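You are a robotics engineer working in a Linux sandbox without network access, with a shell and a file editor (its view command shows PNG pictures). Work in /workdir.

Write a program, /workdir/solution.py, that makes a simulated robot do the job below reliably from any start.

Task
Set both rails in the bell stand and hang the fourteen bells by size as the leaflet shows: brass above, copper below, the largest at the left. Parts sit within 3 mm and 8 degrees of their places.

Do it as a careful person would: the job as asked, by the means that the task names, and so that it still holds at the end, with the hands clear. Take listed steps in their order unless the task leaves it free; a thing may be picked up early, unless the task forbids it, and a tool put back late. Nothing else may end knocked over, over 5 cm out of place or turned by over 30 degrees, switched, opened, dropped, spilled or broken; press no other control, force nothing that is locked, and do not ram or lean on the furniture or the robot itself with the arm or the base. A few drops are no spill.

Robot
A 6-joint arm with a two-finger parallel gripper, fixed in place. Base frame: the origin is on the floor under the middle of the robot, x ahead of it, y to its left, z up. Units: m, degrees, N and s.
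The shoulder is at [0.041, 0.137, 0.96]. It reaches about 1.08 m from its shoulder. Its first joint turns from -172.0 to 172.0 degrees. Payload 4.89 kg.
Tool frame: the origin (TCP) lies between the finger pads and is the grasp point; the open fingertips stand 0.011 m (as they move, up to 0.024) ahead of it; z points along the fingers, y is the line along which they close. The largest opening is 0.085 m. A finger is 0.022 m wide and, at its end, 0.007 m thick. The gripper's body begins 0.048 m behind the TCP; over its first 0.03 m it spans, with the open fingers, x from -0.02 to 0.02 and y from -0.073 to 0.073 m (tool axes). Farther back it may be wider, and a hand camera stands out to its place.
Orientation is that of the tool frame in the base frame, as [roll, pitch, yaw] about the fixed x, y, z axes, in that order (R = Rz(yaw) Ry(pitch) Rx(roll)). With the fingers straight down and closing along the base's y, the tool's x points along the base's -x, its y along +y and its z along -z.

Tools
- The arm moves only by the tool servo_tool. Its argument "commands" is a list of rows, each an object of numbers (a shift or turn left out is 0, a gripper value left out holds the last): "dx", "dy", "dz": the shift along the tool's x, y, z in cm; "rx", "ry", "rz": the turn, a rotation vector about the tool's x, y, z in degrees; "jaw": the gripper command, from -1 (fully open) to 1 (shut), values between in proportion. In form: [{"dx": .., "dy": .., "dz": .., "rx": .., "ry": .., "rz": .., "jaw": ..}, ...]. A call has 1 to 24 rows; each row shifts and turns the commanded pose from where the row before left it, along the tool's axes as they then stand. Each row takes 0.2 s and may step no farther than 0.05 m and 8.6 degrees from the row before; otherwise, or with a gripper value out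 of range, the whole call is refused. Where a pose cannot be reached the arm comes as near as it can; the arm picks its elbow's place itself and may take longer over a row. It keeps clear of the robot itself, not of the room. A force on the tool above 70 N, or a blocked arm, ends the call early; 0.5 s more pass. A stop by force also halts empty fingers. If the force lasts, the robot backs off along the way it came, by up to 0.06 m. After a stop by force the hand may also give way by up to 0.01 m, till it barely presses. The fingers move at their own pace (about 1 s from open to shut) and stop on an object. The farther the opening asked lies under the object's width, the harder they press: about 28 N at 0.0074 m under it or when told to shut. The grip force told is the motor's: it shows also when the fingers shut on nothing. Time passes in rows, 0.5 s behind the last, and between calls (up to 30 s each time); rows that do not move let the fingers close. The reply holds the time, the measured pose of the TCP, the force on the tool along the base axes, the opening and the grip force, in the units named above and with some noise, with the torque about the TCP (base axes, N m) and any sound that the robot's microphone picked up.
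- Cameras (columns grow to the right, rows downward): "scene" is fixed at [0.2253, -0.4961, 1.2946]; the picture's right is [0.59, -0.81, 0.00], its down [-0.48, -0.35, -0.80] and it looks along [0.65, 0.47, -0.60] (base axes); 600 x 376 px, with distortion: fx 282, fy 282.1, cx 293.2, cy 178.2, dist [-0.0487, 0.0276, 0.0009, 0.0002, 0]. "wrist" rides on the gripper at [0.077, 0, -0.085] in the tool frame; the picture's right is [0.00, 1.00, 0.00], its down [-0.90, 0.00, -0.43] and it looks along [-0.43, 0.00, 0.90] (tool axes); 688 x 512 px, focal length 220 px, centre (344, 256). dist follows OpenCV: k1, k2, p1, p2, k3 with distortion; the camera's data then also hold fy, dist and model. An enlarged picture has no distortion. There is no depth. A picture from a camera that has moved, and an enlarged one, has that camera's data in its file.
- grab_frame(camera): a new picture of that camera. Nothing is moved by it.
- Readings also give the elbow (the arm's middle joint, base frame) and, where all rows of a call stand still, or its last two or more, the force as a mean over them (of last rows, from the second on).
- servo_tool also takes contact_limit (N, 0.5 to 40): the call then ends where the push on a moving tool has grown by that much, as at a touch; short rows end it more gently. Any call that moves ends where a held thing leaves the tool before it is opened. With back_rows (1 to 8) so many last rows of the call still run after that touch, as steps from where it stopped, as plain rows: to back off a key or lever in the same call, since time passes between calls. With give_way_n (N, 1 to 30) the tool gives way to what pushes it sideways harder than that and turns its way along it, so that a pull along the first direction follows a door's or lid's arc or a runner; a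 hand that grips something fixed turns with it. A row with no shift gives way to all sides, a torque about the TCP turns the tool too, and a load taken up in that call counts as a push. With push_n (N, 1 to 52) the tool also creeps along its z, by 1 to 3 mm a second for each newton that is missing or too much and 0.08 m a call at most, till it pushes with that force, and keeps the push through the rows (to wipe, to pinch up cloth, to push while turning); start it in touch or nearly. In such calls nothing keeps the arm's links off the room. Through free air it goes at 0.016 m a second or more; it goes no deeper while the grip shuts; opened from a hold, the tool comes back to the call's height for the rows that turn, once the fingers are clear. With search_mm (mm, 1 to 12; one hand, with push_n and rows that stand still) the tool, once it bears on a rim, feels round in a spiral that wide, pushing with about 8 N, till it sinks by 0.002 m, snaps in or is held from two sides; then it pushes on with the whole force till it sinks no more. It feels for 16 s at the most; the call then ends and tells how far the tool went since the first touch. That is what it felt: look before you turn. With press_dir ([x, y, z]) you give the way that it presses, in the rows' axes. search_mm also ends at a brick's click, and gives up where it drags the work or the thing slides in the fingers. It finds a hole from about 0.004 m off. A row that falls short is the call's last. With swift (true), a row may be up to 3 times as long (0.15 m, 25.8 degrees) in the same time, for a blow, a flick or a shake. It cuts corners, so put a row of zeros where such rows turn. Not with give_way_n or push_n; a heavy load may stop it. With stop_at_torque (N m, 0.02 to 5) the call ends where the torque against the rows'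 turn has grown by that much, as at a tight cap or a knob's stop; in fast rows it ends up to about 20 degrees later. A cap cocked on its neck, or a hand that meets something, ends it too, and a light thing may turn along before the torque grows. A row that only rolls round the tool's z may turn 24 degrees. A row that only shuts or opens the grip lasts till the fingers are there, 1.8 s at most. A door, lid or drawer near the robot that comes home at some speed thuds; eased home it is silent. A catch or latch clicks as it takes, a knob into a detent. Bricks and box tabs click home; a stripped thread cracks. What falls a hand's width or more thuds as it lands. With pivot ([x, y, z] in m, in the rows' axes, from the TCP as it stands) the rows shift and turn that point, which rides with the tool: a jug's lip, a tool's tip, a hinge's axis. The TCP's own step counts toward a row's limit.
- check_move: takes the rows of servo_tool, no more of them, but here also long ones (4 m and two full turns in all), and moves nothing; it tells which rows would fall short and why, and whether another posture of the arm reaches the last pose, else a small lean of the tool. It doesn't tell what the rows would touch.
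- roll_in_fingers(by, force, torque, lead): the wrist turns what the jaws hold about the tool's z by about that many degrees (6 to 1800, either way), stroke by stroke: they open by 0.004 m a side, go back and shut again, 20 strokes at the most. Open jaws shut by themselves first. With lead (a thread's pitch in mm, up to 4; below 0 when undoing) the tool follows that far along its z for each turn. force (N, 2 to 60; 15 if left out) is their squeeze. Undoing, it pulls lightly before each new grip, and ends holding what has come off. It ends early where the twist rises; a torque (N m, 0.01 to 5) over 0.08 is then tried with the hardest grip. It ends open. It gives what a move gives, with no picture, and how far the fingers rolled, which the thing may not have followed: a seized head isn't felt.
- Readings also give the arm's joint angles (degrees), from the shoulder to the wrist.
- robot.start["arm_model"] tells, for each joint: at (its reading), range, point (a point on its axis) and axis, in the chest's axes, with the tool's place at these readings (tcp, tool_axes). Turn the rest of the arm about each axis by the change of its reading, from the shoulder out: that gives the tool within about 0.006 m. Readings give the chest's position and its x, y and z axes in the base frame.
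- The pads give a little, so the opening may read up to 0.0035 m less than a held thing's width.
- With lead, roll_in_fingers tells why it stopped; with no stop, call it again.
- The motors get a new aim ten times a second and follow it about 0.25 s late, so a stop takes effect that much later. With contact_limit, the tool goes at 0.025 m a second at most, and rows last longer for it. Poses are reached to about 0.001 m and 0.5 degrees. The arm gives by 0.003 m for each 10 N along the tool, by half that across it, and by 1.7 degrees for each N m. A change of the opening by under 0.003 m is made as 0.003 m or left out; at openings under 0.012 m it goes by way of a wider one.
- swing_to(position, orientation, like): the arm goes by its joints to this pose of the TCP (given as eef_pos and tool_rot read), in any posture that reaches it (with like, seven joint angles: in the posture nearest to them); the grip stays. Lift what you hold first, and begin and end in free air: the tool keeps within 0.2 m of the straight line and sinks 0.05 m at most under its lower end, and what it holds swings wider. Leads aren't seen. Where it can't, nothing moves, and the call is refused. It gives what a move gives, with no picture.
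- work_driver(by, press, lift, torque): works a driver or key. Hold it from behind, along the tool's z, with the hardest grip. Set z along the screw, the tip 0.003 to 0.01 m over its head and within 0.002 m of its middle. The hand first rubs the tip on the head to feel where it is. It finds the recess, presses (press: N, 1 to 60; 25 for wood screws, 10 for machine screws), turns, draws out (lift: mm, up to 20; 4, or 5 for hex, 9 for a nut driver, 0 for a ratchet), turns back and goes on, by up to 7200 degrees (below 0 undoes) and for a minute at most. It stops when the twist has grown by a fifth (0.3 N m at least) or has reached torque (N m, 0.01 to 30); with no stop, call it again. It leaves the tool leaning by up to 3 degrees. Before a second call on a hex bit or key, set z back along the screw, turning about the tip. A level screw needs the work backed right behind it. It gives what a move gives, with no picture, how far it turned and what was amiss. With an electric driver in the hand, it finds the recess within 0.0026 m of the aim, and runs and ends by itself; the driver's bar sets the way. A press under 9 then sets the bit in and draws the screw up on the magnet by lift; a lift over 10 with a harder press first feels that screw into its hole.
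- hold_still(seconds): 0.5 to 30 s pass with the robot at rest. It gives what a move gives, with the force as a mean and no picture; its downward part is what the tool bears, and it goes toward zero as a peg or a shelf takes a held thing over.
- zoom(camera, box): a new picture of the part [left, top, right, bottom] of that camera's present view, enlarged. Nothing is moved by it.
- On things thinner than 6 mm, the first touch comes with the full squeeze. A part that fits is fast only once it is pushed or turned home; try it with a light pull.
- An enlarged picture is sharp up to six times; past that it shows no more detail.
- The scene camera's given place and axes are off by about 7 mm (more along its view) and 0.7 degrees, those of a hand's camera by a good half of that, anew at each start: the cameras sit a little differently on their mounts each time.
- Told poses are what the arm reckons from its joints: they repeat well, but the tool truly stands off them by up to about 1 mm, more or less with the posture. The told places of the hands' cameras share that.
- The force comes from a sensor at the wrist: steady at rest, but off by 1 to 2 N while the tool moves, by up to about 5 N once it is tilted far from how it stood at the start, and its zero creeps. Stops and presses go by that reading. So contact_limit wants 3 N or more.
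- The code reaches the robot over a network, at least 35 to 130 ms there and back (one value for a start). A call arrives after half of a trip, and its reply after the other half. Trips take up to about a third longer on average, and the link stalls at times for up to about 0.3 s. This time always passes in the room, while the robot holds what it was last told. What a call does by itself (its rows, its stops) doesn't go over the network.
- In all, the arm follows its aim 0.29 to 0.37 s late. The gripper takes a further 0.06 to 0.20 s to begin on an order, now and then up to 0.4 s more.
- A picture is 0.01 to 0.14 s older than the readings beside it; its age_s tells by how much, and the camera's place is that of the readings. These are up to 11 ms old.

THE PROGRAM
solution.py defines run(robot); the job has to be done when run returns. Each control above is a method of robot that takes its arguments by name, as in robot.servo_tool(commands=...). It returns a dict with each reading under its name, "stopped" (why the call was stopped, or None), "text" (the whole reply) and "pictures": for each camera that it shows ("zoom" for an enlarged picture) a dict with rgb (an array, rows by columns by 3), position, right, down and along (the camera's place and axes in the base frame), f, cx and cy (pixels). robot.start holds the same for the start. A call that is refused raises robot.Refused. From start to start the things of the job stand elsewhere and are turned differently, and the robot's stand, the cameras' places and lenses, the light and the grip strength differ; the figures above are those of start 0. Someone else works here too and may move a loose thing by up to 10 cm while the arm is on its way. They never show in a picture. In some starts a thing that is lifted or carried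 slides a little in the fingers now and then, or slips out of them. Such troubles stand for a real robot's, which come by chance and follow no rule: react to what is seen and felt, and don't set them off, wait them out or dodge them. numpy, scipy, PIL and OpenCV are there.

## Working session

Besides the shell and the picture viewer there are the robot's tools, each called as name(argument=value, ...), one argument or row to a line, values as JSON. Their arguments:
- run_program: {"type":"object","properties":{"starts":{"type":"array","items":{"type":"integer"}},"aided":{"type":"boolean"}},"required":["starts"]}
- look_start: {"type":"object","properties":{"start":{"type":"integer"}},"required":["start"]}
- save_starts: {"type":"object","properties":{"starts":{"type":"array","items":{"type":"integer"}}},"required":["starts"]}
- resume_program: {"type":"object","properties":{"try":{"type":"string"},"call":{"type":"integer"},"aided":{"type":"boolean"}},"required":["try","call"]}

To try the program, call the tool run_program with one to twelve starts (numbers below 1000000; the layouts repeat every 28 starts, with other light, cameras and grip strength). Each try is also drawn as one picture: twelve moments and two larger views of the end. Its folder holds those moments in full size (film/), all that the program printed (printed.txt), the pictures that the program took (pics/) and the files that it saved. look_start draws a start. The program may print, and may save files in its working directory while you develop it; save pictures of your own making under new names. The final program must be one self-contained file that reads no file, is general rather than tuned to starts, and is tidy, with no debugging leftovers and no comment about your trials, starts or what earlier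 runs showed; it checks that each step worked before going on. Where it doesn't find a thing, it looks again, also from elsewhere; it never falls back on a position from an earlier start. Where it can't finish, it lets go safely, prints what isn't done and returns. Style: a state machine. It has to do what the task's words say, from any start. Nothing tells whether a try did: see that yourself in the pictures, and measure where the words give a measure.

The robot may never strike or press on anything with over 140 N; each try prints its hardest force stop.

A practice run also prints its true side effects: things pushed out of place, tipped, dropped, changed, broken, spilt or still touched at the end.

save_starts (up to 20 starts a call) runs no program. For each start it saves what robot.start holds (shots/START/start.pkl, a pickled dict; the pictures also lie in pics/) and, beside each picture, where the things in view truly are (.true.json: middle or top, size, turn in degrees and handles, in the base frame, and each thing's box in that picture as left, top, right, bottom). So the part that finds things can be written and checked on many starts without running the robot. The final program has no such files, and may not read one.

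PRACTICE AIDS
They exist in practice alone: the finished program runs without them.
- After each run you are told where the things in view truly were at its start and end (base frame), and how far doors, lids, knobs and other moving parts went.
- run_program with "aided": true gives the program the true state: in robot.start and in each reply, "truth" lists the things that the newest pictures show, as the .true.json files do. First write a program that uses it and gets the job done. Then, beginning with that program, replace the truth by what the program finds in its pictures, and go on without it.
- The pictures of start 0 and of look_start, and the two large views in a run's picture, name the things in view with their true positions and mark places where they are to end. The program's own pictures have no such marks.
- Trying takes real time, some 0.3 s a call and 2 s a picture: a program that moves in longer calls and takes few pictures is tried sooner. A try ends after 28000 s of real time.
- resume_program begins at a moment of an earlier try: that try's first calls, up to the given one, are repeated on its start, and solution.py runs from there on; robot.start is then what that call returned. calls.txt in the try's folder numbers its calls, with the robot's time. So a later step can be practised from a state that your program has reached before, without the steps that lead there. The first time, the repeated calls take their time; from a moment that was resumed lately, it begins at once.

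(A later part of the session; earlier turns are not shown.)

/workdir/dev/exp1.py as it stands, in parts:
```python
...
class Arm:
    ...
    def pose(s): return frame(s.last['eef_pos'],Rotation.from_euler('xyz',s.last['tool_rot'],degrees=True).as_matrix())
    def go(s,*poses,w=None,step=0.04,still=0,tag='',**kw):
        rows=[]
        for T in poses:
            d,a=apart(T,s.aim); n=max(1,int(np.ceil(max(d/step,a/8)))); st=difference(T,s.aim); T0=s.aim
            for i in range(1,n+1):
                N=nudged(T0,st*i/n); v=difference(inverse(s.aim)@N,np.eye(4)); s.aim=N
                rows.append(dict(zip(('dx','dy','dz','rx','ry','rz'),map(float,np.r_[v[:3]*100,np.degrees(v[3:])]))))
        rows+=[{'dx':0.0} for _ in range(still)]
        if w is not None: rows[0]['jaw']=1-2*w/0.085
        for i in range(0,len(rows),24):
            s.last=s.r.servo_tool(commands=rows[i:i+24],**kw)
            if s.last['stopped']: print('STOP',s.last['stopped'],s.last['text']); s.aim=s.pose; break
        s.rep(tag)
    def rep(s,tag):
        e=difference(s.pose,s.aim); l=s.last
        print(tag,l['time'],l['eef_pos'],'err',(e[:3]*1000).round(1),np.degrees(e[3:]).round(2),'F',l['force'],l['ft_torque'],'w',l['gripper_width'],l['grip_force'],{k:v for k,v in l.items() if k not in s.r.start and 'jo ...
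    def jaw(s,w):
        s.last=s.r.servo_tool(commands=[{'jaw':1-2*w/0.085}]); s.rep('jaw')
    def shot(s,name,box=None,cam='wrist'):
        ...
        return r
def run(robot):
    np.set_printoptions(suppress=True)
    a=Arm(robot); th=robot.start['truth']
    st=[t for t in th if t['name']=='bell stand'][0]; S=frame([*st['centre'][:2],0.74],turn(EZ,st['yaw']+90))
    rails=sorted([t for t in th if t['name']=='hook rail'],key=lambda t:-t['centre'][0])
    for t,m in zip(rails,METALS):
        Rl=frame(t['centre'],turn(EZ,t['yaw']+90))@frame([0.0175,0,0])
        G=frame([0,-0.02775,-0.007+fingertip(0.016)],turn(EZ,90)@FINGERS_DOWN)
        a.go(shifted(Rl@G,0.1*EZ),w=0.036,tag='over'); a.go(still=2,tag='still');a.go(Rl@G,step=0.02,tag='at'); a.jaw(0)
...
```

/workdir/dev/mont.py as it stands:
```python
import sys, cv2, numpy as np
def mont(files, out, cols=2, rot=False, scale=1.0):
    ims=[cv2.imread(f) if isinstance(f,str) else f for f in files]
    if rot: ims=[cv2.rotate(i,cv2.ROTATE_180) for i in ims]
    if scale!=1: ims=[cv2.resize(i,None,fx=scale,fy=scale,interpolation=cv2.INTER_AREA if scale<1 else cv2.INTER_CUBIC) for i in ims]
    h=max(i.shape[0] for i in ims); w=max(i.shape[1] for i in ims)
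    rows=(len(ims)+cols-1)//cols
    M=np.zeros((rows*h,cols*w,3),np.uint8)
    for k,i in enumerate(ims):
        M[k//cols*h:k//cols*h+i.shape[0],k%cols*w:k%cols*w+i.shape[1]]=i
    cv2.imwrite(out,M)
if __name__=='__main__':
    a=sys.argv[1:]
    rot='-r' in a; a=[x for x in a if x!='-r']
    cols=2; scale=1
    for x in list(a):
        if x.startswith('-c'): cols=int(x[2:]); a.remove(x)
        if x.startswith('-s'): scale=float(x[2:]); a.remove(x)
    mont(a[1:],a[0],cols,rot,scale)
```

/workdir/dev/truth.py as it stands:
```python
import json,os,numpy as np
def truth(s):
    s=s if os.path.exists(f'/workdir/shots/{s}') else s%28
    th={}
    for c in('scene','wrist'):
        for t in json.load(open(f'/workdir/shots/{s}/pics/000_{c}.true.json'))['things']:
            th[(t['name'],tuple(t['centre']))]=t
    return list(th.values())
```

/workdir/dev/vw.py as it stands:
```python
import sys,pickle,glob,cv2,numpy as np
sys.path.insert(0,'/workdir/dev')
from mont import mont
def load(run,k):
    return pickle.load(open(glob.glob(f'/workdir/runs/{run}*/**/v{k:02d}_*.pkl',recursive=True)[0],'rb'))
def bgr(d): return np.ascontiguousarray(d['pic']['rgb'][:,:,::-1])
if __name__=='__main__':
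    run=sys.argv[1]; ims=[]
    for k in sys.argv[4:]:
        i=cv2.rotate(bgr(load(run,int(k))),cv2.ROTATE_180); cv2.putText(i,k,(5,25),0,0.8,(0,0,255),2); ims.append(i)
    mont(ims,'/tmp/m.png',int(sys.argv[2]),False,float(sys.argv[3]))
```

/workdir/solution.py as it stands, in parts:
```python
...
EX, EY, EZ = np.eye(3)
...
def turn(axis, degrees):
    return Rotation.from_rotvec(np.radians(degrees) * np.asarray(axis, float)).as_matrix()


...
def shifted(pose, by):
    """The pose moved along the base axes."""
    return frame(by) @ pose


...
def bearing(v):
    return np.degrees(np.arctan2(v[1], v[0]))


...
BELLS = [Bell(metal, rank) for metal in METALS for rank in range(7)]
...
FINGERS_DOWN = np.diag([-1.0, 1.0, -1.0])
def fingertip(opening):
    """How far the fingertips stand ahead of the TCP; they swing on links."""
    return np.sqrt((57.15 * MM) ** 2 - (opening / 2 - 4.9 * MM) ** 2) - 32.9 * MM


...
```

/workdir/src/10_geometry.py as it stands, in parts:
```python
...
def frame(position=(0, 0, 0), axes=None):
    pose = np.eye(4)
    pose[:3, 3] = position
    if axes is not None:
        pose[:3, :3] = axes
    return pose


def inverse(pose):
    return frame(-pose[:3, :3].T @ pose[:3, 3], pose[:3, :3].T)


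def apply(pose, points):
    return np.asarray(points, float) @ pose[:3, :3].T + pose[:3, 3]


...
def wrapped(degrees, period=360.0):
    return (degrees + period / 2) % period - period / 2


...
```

```bash
cd /workdir; grep -v "^shot" runs/006_start0/printed.txt | sed -E "s/'size': \[[^]]*\], //g; s/\{'mean force':/mf/" | cut -c1-190 | head -40; echo ...; grep -E "^\[|STOP|sound" runs/006_start0/printed.txt | sed -E "s/'size': \[[^]]*\], //g" | cut -c1-200 | tail -n +3; grep "^jaw" runs/006_start0/printed.txt | grep -o "w 0.0.*{" | tr '\n' ' '; python3 dev/vw.py 006 3 0.66 1 6 8 9 11 29 30 34 35
```

```text
over 3.2 [0.5837, 0.0141, 0.8871] err [0.2 0.2 0.9] [-0.1  0.1 -0. ] F [0.0, 0.0, 0.7] [-0.02, 0.0, -0.01] w 0.0359 0.0 {}
still 4.4 [0.5836, 0.0141, 0.887] err [0.1 0.2 0.8] [-0.2  -0.01 -0.  ] F [-0.2, 0.3, 0.7] [-0.06, -0.03, -0.01] w 0.0359 0.2 mf [-0.26, 0.26, 0.69]}
at 6.2 [0.584, 0.0137, 0.787] err [ 0.5 -0.2  0.8] [-0.2   0.09 -0.  ] F [-0.2, 0.5, 0.4] [-0.08, -0.05, -0.01] w 0.0359 0.2 {}
jaw 7.5 [0.5839, 0.0137, 0.7869] err [ 0.4 -0.2  0.7] [-0.2   0.09 -0.  ] F [-0.3, 0.6, 0.8] [-0.09, 0.0, 0.0] w 0.0159 28.4 mf [-0.23, 0.38, 0.61]}
lift 9.9 [0.5837, 0.0143, 0.8272] err [0.2 0.4 1. ] [-0.2   0.09 -0.  ] F [-0.1, 0.2, -1.1] [-0.08, -0.01, -0.02] w 0.0159 27.9 mf [-0.23, 0.3, -1.02]}
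above 14.0 [0.7855, 0.0123, 0.9864] err [0.  0.  1.3] [-0.2 -0.2  0. ] F [0.0, 0.2, -0.8] [-0.08, 0.0, 0.0] w 0.0159 27.9 mf [0.3, 0.18, -0.9]}
STOP stopped in row 12: the force on the tool changed by as much as was asked; the commanded pose now lies on the row's line, as far along as the tool got time: 17.6
eef_pos: [0.7852, 0.0128, 0.954]
tool_rot: [-179.8, -0.1, -90.0]
force: [-0.5, -0.3, 0.8]
ft_torque: [0.03, -0.01, 0.01]
gripper_width: 0.0159
grip_force: 27.4
joint angles: [-9.6, 34.0, 0.0, 73.2, 107.5, 90.1, -99.6]
elbow: [0.296, -0.033, 1.3122]
joints allow a turn about the tool's z of: [270.0, -70.0]
chest position: [-0.0001, 0.0, 0.9599]
chest axes: [[1.0, 0.0, 0.0], [0.0, 1.0, 0.0], [0.0, 0.0, 1.0]]
stopped in row 12: the force on the tool changed by as much as was asked; the commanded pose now lies on the row's line, as far along as the tool got
down 17.6 [0.7852, 0.0128, 0.954] err [0. 0. 0.] [0. 0. 0.] F [-0.5, -0.3, 0.8] [0.03, -0.01, 0.01] w 0.0159 27.4 {'stopped in row 12': "the force on the tool changed by as much as was asked
rest 18.9 [0.7852, 0.0128, 0.954] err [0. 0. 0.] [0. 0. 0.] F [-0.3, 0.0, 0.8] [-0.01, -0.01, -0.01] w 0.0159 26.7 mf [-0.26, -0.04, 0.5]}
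jaw 20.3 [0.7852, 0.0128, 0.9539] err [ 0.   0.  -0.1] [0. 0. 0.] F [0.0, 0.0, 0.3] [-0.01, 0.0, 0.0] w 0.0365 0.1 mf [-0.11, 0.0, 0.3]}
up 21.9 [0.7859, 0.012, 1.0154] err [ 0.4 -0.3  0.3] [0.3 0.  0. ] F [-0.1, -0.1, 0.2] [0.01, -0.01, -0.01] w 0.0365 0.0 {}
[{'name': 'hook rail', 'centre': [0.505, 0.039, 0.769], 'yaw': -88.0, 'tilt': 0, 'foot_top_z': [0.758, 0.78]}, {'name': 'hook rail', 'centre': [0.768, 0.041, 0.936], 'yaw': -90.0, 'tilt': 0,
 23.8 [0.6004, -0.001, 1.0201] err [ 0.4 -1.   0.1] [0.1 0.1 0. ] F [0.2, 0.5, 0.6] [-0.07, 0.03, -0.01] w 0.0365 0.1 {}
over 25.6 [0.5238, 0.0115, 0.8867] err [ 0.3 -0.4  0.5] [-0.2   0.09 -0.2 ] F [0.1, 0.6, 0.6] [-0.08, 0.01, 0.0] w 0.0365 0.2 {}
still 26.8 [0.5238, 0.0117, 0.8866] err [ 0.3 -0.2  0.4] [-0.21  0.19 -0.2 ] F [0.3, 0.4, 0.5] [-0.06, 0.04, 0.0] w 0.0365 0.2 mf [0.19, 0.56, 0.3]}
at 28.6 [0.5232, 0.0119, 0.7869] err [-0.3  0.   0.7] [-0.21  0.19 -0.2 ] F [-0.1, 0.3, 0.5] [-0.05, -0.02, 0.0] w 0.0365 0.0 {}
jaw 30.1 [0.5231, 0.0119, 0.7867] err [-0.4  0.   0.5] [-0.2   0.09 -0.2 ] F [0.1, 0.7, 0.7] [-0.12, 0.03, 0.0] w 0.0159 27.9 mf [-0.2, 0.4, 0.56]}
lift 32.5 [0.5232, 0.0117, 0.8264] err [-0.3 -0.2  0.2] [ 0.09  0.4  -0.2 ] F [0.1, 0.1, -1.0] [-0.04, 0.01, -0.02] w 0.0159 27.0 mf [-0.13, 0.15, -0.95]}
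above 36.0 [0.7207, 0.0117, 0.8886] err [ 0.2 -0.6  3.5] [ 0.1 -0.9 -0. ] F [-4.7, 0.5, 6.5] [-0.14, -0.74, -0.01] w 0.0159 27.5 mf [-3.89, 0.4, 5.7]}
STOP stopped in row 3: the force on the tool changed by as much as was asked; the commanded pose now lies on the row's line, as far along as the tool got time: 37.3
eef_pos: [0.7206, 0.0121, 0.8868]
tool_rot: [-179.2, 0.1, -90.1]
force: [-4.2, 0.1, 1.4]
ft_torque: [-0.07, -0.42, -0.04]
gripper_width: 0.0159
grip_force: 27.8
joint angles: [-10.8, 29.3, 0.0, 91.9, 122.0, 89.7, -100.6]
elbow: [0.266, -0.0318, 1.3311]
...
STOP stopped in row 3: the force on the tool changed by as much as was asked; the commanded pose now lies on the row's line, as far along as the tool got time: 37.3
[{'name': 'hook rail', 'centre': [0.703, 0.04, 0.836], 'yaw': -90.0, 'tilt': 0, 'foot_top_z': [0.825, 0.847]}, {'name': 'hook rail', 'centre': [0.768, 0.041, 0.936], 'yaw': -90.0, 'tilt': 0, 'foot_top
[{'name': 'brass cone bell', 'centre': [0.6, 0.458, 0.859], 'yaw': 66.0, 'tilt': 0, 'foot_top_z': [0.826, 0.893]}]
[{'name': 'brass cone bell', 'centre': [0.761, 0.207, 0.904], 'yaw': 90.0, 'tilt': 3, 'foot_top_z': [0.869, 0.939]}] [0.7593 0.2065 0.9336]
[{'name': 'brass cone bell', 'centre': [0.552, 0.335, 0.858], 'yaw': 47.0, 'tilt': 1, 'foot_top_z': [0.826, 0.89]}]
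[{'name': 'brass cone bell', 'centre': [0.761, 0.152, 0.905], 'yaw': 92.0, 'tilt': 5, 'foot_top_z': [0.872, 0.939]}] [0.7593 0.151  0.9336]
[{'name': 'brass cone bell', 'centre': [0.731, 0.334, 0.85], 'yaw': -96.0, 'tilt': 0, 'foot_top_z': [0.826, 0.874]}]
STOP stopped in row 5: the held thing left the tool; the commanded pose is now the measured one time: 106.2
STOP stopped in row 5: the force on the tool changed by as much as was asked; the commanded pose now lies on the row's line, as far along as the tool got time: 115.3
[] [ 0.7593 -0.071   0.9336]
[{'name': 'brass cone bell', 'centre': [0.534, 0.433, 0.848], 'yaw': 93.0, 'tilt': 1, 'foot_top_z': [0.826, 0.87]}]
[{'name': 'brass cone bell', 'centre': [0.759, -0.128, 0.914], 'yaw': 74.0, 'tilt': 1, 'foot_top_z': [0.891, 0.936]}] [ 0.7593 -0.1265  0.9336]
[{'name': 'copper cow bell', 'centre': [0.735, -0.366, 0.858], 'yaw': -90.0, 'tilt': 0, 'foot_top_z': [0.826, 0.891]}]
[{'name': 'copper cow bell', 'centre': [0.695, 0.208, 0.803], 'yaw': -90.0, 'tilt': 1, 'foot_top_z': [0.77, 0.836]}] [0.6943 0.2065 0.8336]
[{'name': 'copper cow bell', 'centre': [0.559, -0.265, 0.857], 'yaw': -98.0, 'tilt': 0, 'foot_top_z': [0.826, 0.887]}]
[{'name': 'copper cow bell', 'centre': [0.694, 0.153, 0.805], 'yaw': -84.0, 'tilt': 1, 'foot_top_z': [0.774, 0.836]}] [0.6943 0.151  0.8336]
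[{'name': 'copper cow bell', 'centre': [0.54, -0.357, 0.849], 'yaw': -90.0, 'tilt': 0, 'foot_top_z': [0.826, 0.872]}]
[{'name': 'copper cow bell', 'centre': [0.695, -0.072, 0.813], 'yaw': -90.0, 'tilt': 1, 'foot_top_z': [0.789, 0.836]}] [ 0.6943 -0.071   0.8336]
w 0.0159 28.4 { w 0.0365 0.1 { w 0.0159 27.9 { w 0.0359 0.0 { w 0.0208 28.0 { w 0.034 0.1 { w 0.0208 28.0 { w 0.034 0.0 { w 0.0208 28.2 { w 0.034 0.1 { w 0.0208 27.9 { w 0.0335 0.0 { w 0.0208 27.8 { w 0.034 0.2 { w 0.0208 27.9 { w 0.0335 0.1 { w 0.0208 28.0 { w 0.0335 0.0 { 
```

View /tmp/m.png

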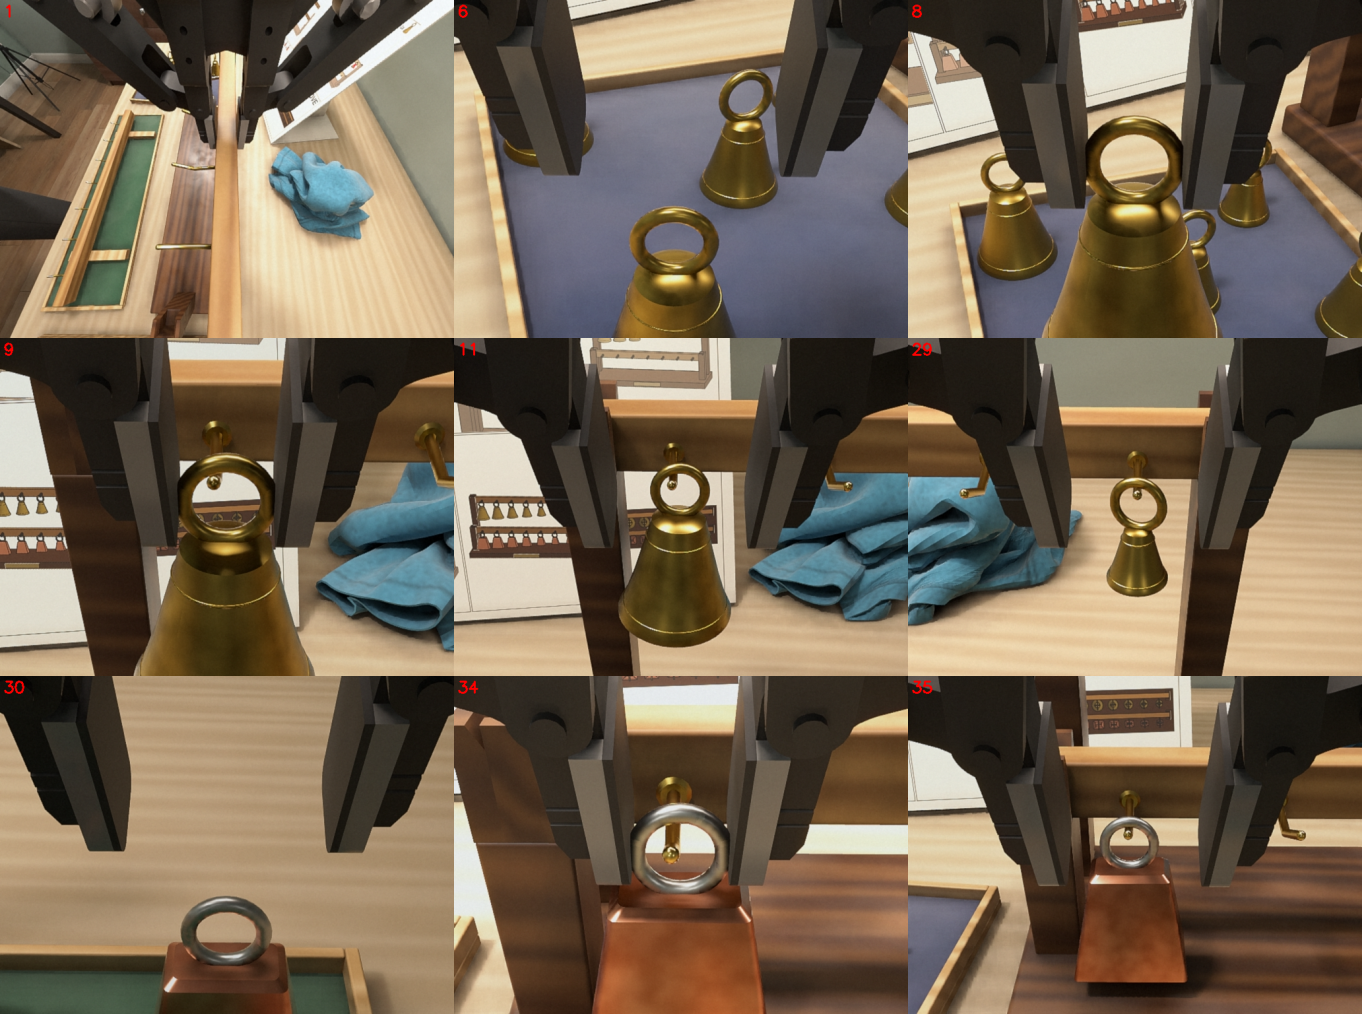

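```bash
cd /workdir && grep -E " err " runs/006_start0/printed.txt | sed -E "s/\[[^]]*\] err//; s/ F .* w / w /; s/\{.*//" | sed -n 20,75p | cut -c1-80 | paste - - | column -t -s$'\t'; grep -A12 "left the tool; the commanded pose is now the measured one time" runs/006_start0/printed.txt | cut -c1-150| head -8; grep -i -E "thud|click|heard|sound" runs/006_start0/printed.txt | cut -c1-300
```

```text
STOP stopped in row 5: the held thing left the tool; the commanded pose is now the measured one time: 106.2
eef_pos: [0.6498, 0.3284, 0.9617]
tool_rot: [-179.9, 21.4, 179.9]
force: [-1.2, 0.1, 0.2]
ft_torque: [-0.03, -0.14, 0.01]
gripper_width: 0.0
grip_force: 22.1
joint angles: [20.4, 21.5, 0.0, 99.7, 141.3, 97.4, 19.2]
heard: thud
 106.2 [0.6498, 0.3284, 0.9617] err [0. 0. 0.] [0. 0. 0.] F [-1.2, 0.1, 0.2] [-0.03, -0.14, 0.01] w 0.0 22.1 {'heard': 'thud', 'stopped in row 5': 'the held thing left the tool; the commanded pose is now the measured one'}bash: column: command not found
```

```bash
cd /workdir && python3 -c "
import cv2
im=cv2.imread('runs/006_start0/film.png'); cv2.imwrite('/tmp/m.png',im[200:])"
```

```text
(no output)
```

View /tmp/m.png

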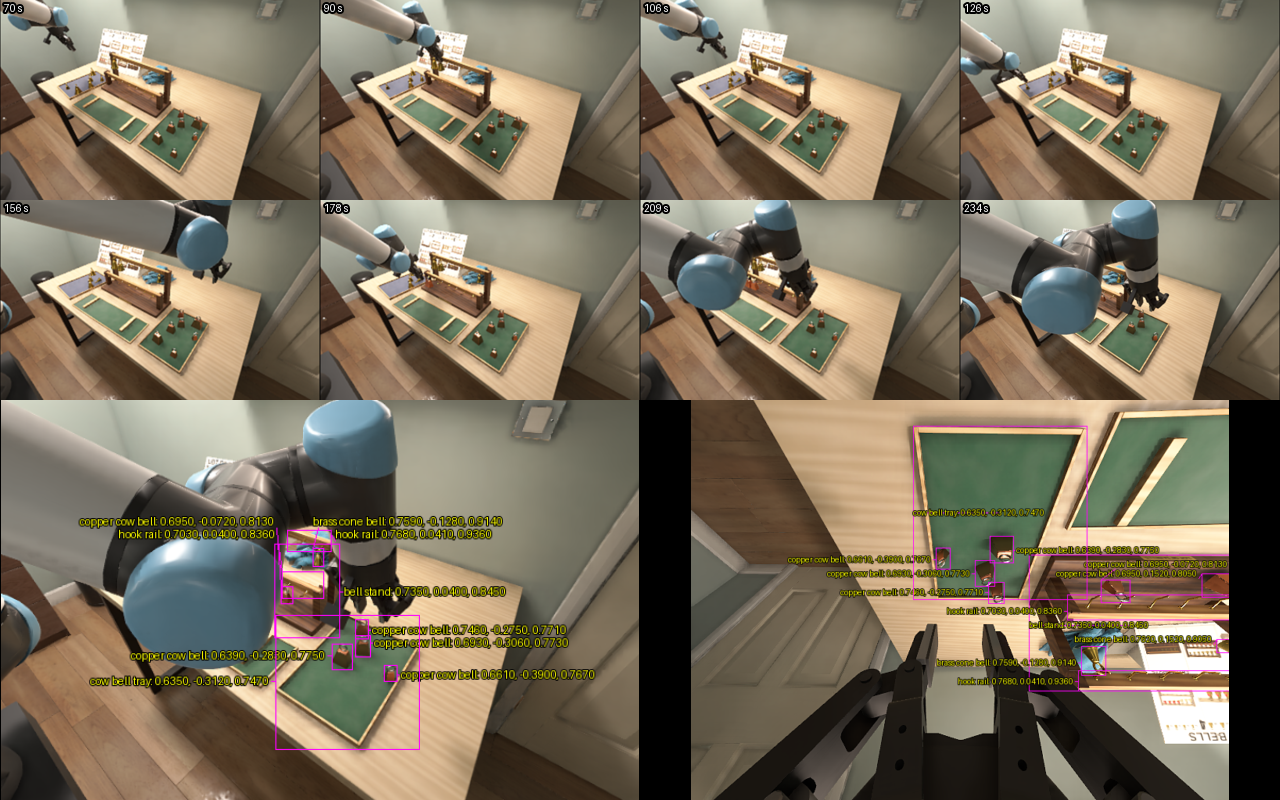

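```bash
cd /workdir && grep -E " err " runs/006_start0/printed.txt | sed -E "s/\[[^]]*\] err//; s/ F .* w / w /; s/\{.*//" | sed -n 20,75p | cut -c1-80 | paste - - ; python3 - <<'E'
exec(open('/workdir/dev/lib.py').read())
for k in range(18,30):
    d=load('006',k); print(k,[(t['centre'],t['yaw'],t['tilt']) for t in d['truth'] if t['name'].startswith('brass') and t['size'][0]==0.028])
print([t for t in load('006',47)['truth'] if 'bell' not in t['name'] or 'tray' in t['name']])
names={}
for k in range(48):
    for t in load('006',k)['truth']: names[t['name']]=t
for n,t in names.items(): print(t)
E
```

```text
jaw 40.5  [-1.2  0.4 -0.5] [-0.2 -0.1 -0.2] w 0.0359 0.0 	up 41.7  [ 0.7 -0.3 -0.5] [-0.1  1.   0.1] w 0.0365 0.0 
 43.6  [ 1.9 -0.6  1.6] [-0.   1.   0.1] w 0.0365 0.0 	 47.4  [ 0.4 -0.5  1.5] [-0.02  0.88  0.15] w 0.0405 0.1 
pre 49.3  [-2.  -1.1  2.3] [0.07 0.84 0.19] w 0.0405 0.1 	at 51.2  [-2.1 -1.   2. ] [0.07 0.84 0.19] w 0.0405 0.0 
jaw 52.8  [-2.1 -1.   2.1] [-0.02  0.88  0.15] w 0.0208 28.0 	lift 55.5  [-1.4 -0.6  1.7] [0.07 0.84 0.19] w 0.0208 27.8 
 59.0  [ 0.9 -1.   0.8] [-0.   0.6  0.2] w 0.0208 27.9 	front 60.8  [ 0.8 -0.9  0.1] [-0.   0.6  0.2] w 0.0208 27.7 
on 64.3  [ 0.4 -0.6  0. ] [-0.   0.6  0.2] w 0.0208 28.4 	jaw 65.8  [ 0.4 -0.6  0. ] [-0.   0.6  0.2] w 0.034 0.1 
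back 68.0  [ 1.4 -0.8  0.7] [-0.   0.6  0.2] w 0.034 0.0 	 70.5  [ 0.6 -0.5  1.3] [-0.19  0.6   0.13] w 0.034 0.1 
 72.5  [ 1.8 -0.5  3.6] [0.15 0.83 0.22] w 0.04 0.0 	pre 74.5  [-0.6 -1.4  3.7] [0.01 0.96 0.14] w 0.04 0.1 
at 76.4  [-1.3 -0.8  3.4] [0.01 0.96 0.14] w 0.04 0.1 	jaw 78.0  [-1.4 -0.7  3.4] [0.01 0.96 0.24] w 0.0208 28.0 
lift 80.7  [ 0.1 -0.9  3.4] [0.01 0.96 0.24] w 0.0208 28.2 	 84.4  [ 1.8 -0.8  1.6] [-0.28  0.9   0.29] w 0.0208 28.0 
front 86.2  [ 1.8 -0.8  0.9] [-0.   0.7  0.3] w 0.0208 27.7 	on 89.7  [ 1.5 -0.6  1.1] [-0.   0.7  0.2] w 0.0208 27.8 
jaw 91.1  [ 1.5 -0.6  1.1] [-0.   0.7  0.3] w 0.034 0.0 	back 93.3  [ 1.6 -0.5  1.2] [-0.   0.7  0.3] w 0.034 0.0 
 95.4  [ 1.  -0.9  2. ] [-0.09  0.7   0.16] w 0.034 0.0 	 96.6  [ 1.6 -0.8  1.4] [0.   0.9  0.06] w 0.04 0.2 
pre 98.6  [-1.1 -0.4  1.1] [-0.01  0.81  0.06] w 0.04 0.1 	at 100.5  [-0.9 -0.6  1.1] [-0.01  0.81  0.06] w 0.04 0.1 
jaw 101.9  [-0.9 -0.6  1.1] [-0.01  0.81  0.06] w 0.0208 28.2 	lift 104.6  [-0.1 -1.1  1.1] [-0.01  0.81  0.06] w 0.0208 28.0 
 106.2  [0. 0. 0.] [0. 0. 0.] w 0.0 22.1 	front 113.6  [ 0.5 -1.6  0.9] [ 0.   0.4 -0.2] w 0.0 22.3 
on 115.3  [0. 0. 0.] [0. 0. 0.] w 0.0 22.2 	jaw 117.0  [ 0.  -0.1  1.2] [0. 0. 0.] w 0.034 0.1 
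back 119.2  [0.1 0.6 0.9] [-0.19 -0.3  -0.18] w 0.034 0.0 	 122.5  [-0.2 -0.4  0.7] [-0.28 -0.3  -0.31] w 0.034 0.1 
 124.1  [-0.6 -0.4  0.1] [-0.25 -0.51  0.09] w 0.04 0.0 	pre 126.1  [-0.  -0.9 -0.3] [-0.16 -0.51  0.12] w 0.04 0.2 
at 128.0  [ 0.9 -0.3  0. ] [-0.16 -0.51  0.12] w 0.04 0.1 	jaw 129.6  [ 0.8 -0.4  0. ] [-0.16 -0.51  0.12] w 0.0208 27.9 
lift 132.3  [ 0.5 -0.7  0.1] [-0.16 -0.51  0.12] w 0.0208 27.8 	 137.8  [ 0.6 -1.   1.6] [-0.09 -0.4   0.16] w 0.0205 27.9 
front 139.6  [ 0.5 -0.3  2.3] [-0.09 -0.4   0.16] w 0.0205 28.1 	on 143.1  [ 0.9 -1.   2.3] [-0.09 -0.4   0.16] w 0.0205 28.4 
jaw 144.6  [ 0.9 -0.6  2.3] [-0.09 -0.4   0.16] w 0.0335 0.0 	back 146.8  [ 1.  -0.2  2.1] [-0.09 -0.5   0.16] w 0.0335 0.1 
 150.9  [ 0.3 -0.5  2. ] [-0.28 -0.4   0.09] w 0.0335 0.0 	 155.9  [0.9 0.5 1.8] [-0.09 -0.3   0.16] w 0.0405 0.0 
pre 157.9  [1.4 0.5 2.4] [-0.18 -0.4   0.12] w 0.0405 0.0 	at 159.8  [2.  0.4 2.3] [-0.18 -0.4   0.12] w 0.0405 0.1 
jaw 161.2  [2.  0.4 2.3] [-0.18 -0.4   0.12] w 0.0208 27.8 	lift 163.9  [1.9 0.7 2.2] [-0.18 -0.4   0.12] w 0.0208 27.9 
 169.2  [1.2 0.2 2.4] [ 0.09 -0.3   0.04] w 0.0208 27.6 	front 171.0  [ 1.1 -0.1  2.4] [ 0.09 -0.3   0.04] w 0.0208 27.5 
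on 174.5  [1.4 0.3 3. ] [ 0.09 -0.3   0.04] w 0.0208 27.6 	jaw 176.2  [1.4 0.3 3. ] [ 0.09 -0.3   0.04] w 0.034 0.2 
18 [([0.73, 0.335, 0.77], -96.0, 0)]
19 [([0.73, 0.334, 0.77], -96.0, 0)]
20 [([0.731, 0.334, 0.85], -96.0, 0)]
21 [([0.7, 0.343, 0.754], -100.0, 104)]
22 [([0.7, 0.343, 0.754], -100.0, 104)]
23 [([0.7, 0.343, 0.754], -100.0, 104)]
24 [([0.7, 0.343, 0.754], -100.0, 104)]
25 [([0.7, 0.343, 0.754], -100.0, 104)]
26 [([0.7, 0.343, 0.754], -100.0, 104)]
27 [([0.7, 0.343, 0.754], -100.0, 104)]
28 [([0.7, 0.343, 0.754], -100.0, 104)]
29 [([0.7, 0.343, 0.754], -100.0, 104)]
[{'name': 'hook rail', 'centre': [0.703, 0.04, 0.836], 'size': [0.41, 0.051, 0.022], 'yaw': -90.0, 'tilt': 2, 'foot_top_z': [0.824, 0.848]}, {'name': 'hook rail', 'centre': [0.768, 0.041, 0.936], 'size': [0.41, 0.051, 0.022], 'yaw': -90.0, 'tilt': 2, 'foot_top_z': [0.924, 0.948]}]
{'name': 'bell stand', 'centre': [0.735, 0.04, 0.845], 'size': [0.44, 0.144, 0.211], 'yaw': -90.0, 'tilt': 0, 'foot_top_z': [0.74, 0.951]}
{'name': 'hook rail', 'centre': [0.768, 0.041, 0.936], 'size': [0.41, 0.051, 0.022], 'yaw': -90.0, 'tilt': 2, 'foot_top_z': [0.924, 0.948]}
{'name': 'brass cone bell', 'centre': [0.759, -0.128, 0.914], 'size': [0.024, 0.026, 0.044], 'yaw': 74.0, 'tilt': 1, 'foot_top_z': [0.891, 0.936]}
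{'name': 'copper cow bell', 'centre': [0.695, -0.072, 0.813], 'size': [0.027, 0.019, 0.046], 'yaw': -90.0, 'tilt': 1, 'foot_top_z': [0.789, 0.836]}
```

```bash
cd /workdir && python3 - <<'E'
exec(open('/workdir/dev/lib.py').read())
for k in range(6,48):
    d=load('006',k); l=d['last']; T=frame(l['eef_pos'],Rotation.from_euler('xyz',l['tool_rot'],degrees=True).as_matrix())
    if l['grip_force']<10 or l['gripper_width']<0.01: continue
    t=min([t for t in d['truth'] if t['name'].endswith('bell')],key=lambda t:np.linalg.norm(t['centre']-apply(T,[0,0,0.03])))
    print(k,l['time'],t['size'][0],apply(inverse(T),t['centre'])*1000,round(wrapped(t['yaw']+90-l['tool_rot'][2],180),1),t['tilt'],l['gripper_width'])
E
```

```text
7 52.8 0.048 [ 6.6743  0.1881 43.3178] -0.3 0 0.0208
8 55.5 0.048 [ 7.352   0.3769 42.6247] -0.3 0 0.0208
9 60.8 0.048 [ 6.8711  0.3686 42.2025] -0.2 0 0.0208
10 64.3 0.048 [ 6.6456  0.0672 42.7205] -0.2 0 0.0208
13 78.0 0.044 [ 7.9503  0.5177 41.225 ] 0.5 0 0.0208
14 80.7 0.044 [ 7.7407  1.0079 41.3008] 0.5 1 0.0208
15 86.2 0.044 [ 7.6539  0.7581 41.6658] 0.7 1 0.0208
16 89.7 0.044 [ 8.199   0.5745 41.1313] 0.8 1 0.0208
19 101.9 0.028 [ 3.9752 -0.215  32.5669] -0.1 0 0.0208
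20 104.6 0.028 [ 3.8376  0.303  32.6193] -0.1 0 0.0208
25 129.6 0.024 [ 5.2069  0.5487 29.1226] -0.2 1 0.0208
26 132.3 0.024 [ 5.0046 -0.1662 29.3172] -0.2 1 0.0208
27 139.6 0.024 [ 5.2271 -0.171  29.2126] -10.2 1 0.0205
28 143.1 0.024 [ 5.4073 -0.4707 28.5981] -10.2 1 0.0205
31 161.2 0.047 [10.9481 -0.2784 39.943 ] -0.2 0 0.0208
32 163.9 0.047 [11.1964  0.4243 40.8117] -0.2 0 0.0208
33 171.0 0.047 [11.6266  0.5289 40.7358] 0.0 0 0.0208
34 174.5 0.047 [11.0169  0.1283 41.0932] 0.0 0 0.0208
37 189.5 0.043 [ 9.935  -0.1407 38.8343] -0.1 0 0.0208
38 192.2 0.043 [ 9.4354 -0.5563 39.3613] -0.1 0 0.0208
39 198.1 0.043 [10.0009 -0.1708 40.0085] 3.9 1 0.0208
40 201.6 0.043 [10.6317 -0.0699 39.9645] 4.9 1 0.0208
43 215.7 0.027 [ 7.012  -0.053  33.0195] -0.1 0 0.0208
44 218.3 0.027 [ 7.0559 -0.1523 33.6506] -0.1 0 0.0208
45 223.8 0.027 [ 6.7136 -0.5537 32.8189] -0.1 0 0.0208
46 227.3 0.027 [ 6.7353 -0.4533 33.1343] -0.1 0 0.0208
```

```bash
cd /workdir && python3 - <<'E'
s=open('dev/exp1.py').read()
s=s[:s.index('def run(')].replace("        rows=[]\n","        rows=[]; s.aim=s.pose\n").replace("        s.rep(tag)\n","        if tag: s.rep(tag)\n").replace("; s.rep('jaw')","").replace("print('STOP',s.last['stopped'],s.last['text'])","print('STOP',s.last['stopped'],s.last['time'],s.last['eef_pos'])")
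open('dev/exparm.py','w').write(s)
E
cat > dev/exp2.py <<'E'
def run(robot):
    np.set_printoptions(suppress=True,precision=1)
    a=Arm(robot); th=robot.start['truth']
    bells=[]
    for t in th:
        if t['name'].endswith('bell') and t['tilt']==0:
            m=t['name'].split()[0]; r=int(round(((48 if m=='brass' else 47)-t['size'][0]*1000)/4)); b=BELLS[r+7*(m!='brass')]
            bells.append((b,frame([*t['centre'][:2],t['foot_top_z'][0]+b.drop],turn(EZ,wrapped(t['yaw']+90,180)))))
    def rel(b):
        tr=robot.zoom(camera='wrist',box=[264,240,424,360])['truth']; T=a.pose
        c=[t for t in tr if t['name'].endswith('bell') and np.linalg.norm(t['centre']-apply(T,[0,0,0.03]))<0.04]
        if not c: print('   GONE',a.last['gripper_width']); return False
        t=c[0]; print('   ',a.last['time'],apply(inverse(T),t['centre'])*1000,round(wrapped(t['yaw']-a.last['tool_rot'][2],90),1),t['tilt'],a.last['gripper_width']); return True
    for b,B in bells:
        flat=abs(bearing(B[:3,0]))>35
        if flat: B=B@frame(axes=turn(EZ,-90*np.sign(bearing(B[:3,0]))))
        print(b.name,'flat' if flat else 'rim')
        G=frame(axes=turn(EY,0 if flat else -22)@FINGERS_DOWN)@frame([0,0,0.005-fingertip(0.021)])
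        H=frame([*(B@G)[:2,3],1.02],(B@G)[:3,:3])
        a.go(frame([*a.pose[:2,3],1.02],a.pose[:3,:3]),H,w=0.04); a.go(shifted(B@G,0.03*EZ),still=1)
        a.go(B@G,step=0.01,still=1); a.jaw(0)
        a.go(shifted(B@G,0.09*EZ),step=0.015)
        if not rel(b): continue
        a.go(frame([0.6,B[1,3],0.9],G[:3,:3]),frame([0.6,0,0.9],G[:3,:3]))
        if not rel(b): continue
        a.go(frame([0.6,B[1,3],0.9],G[:3,:3]),shifted(B@G,0.09*EZ))
        if not rel(b): continue
        a.go(shifted(B@G,0.015*EZ),step=0.015); a.go(B@G,step=0.005,contact_limit=5); a.jaw(0.04)
E
cat src/[123]0*.py dev/exparm.py dev/exp2.py > solution.py
```

```text
(no output)
```

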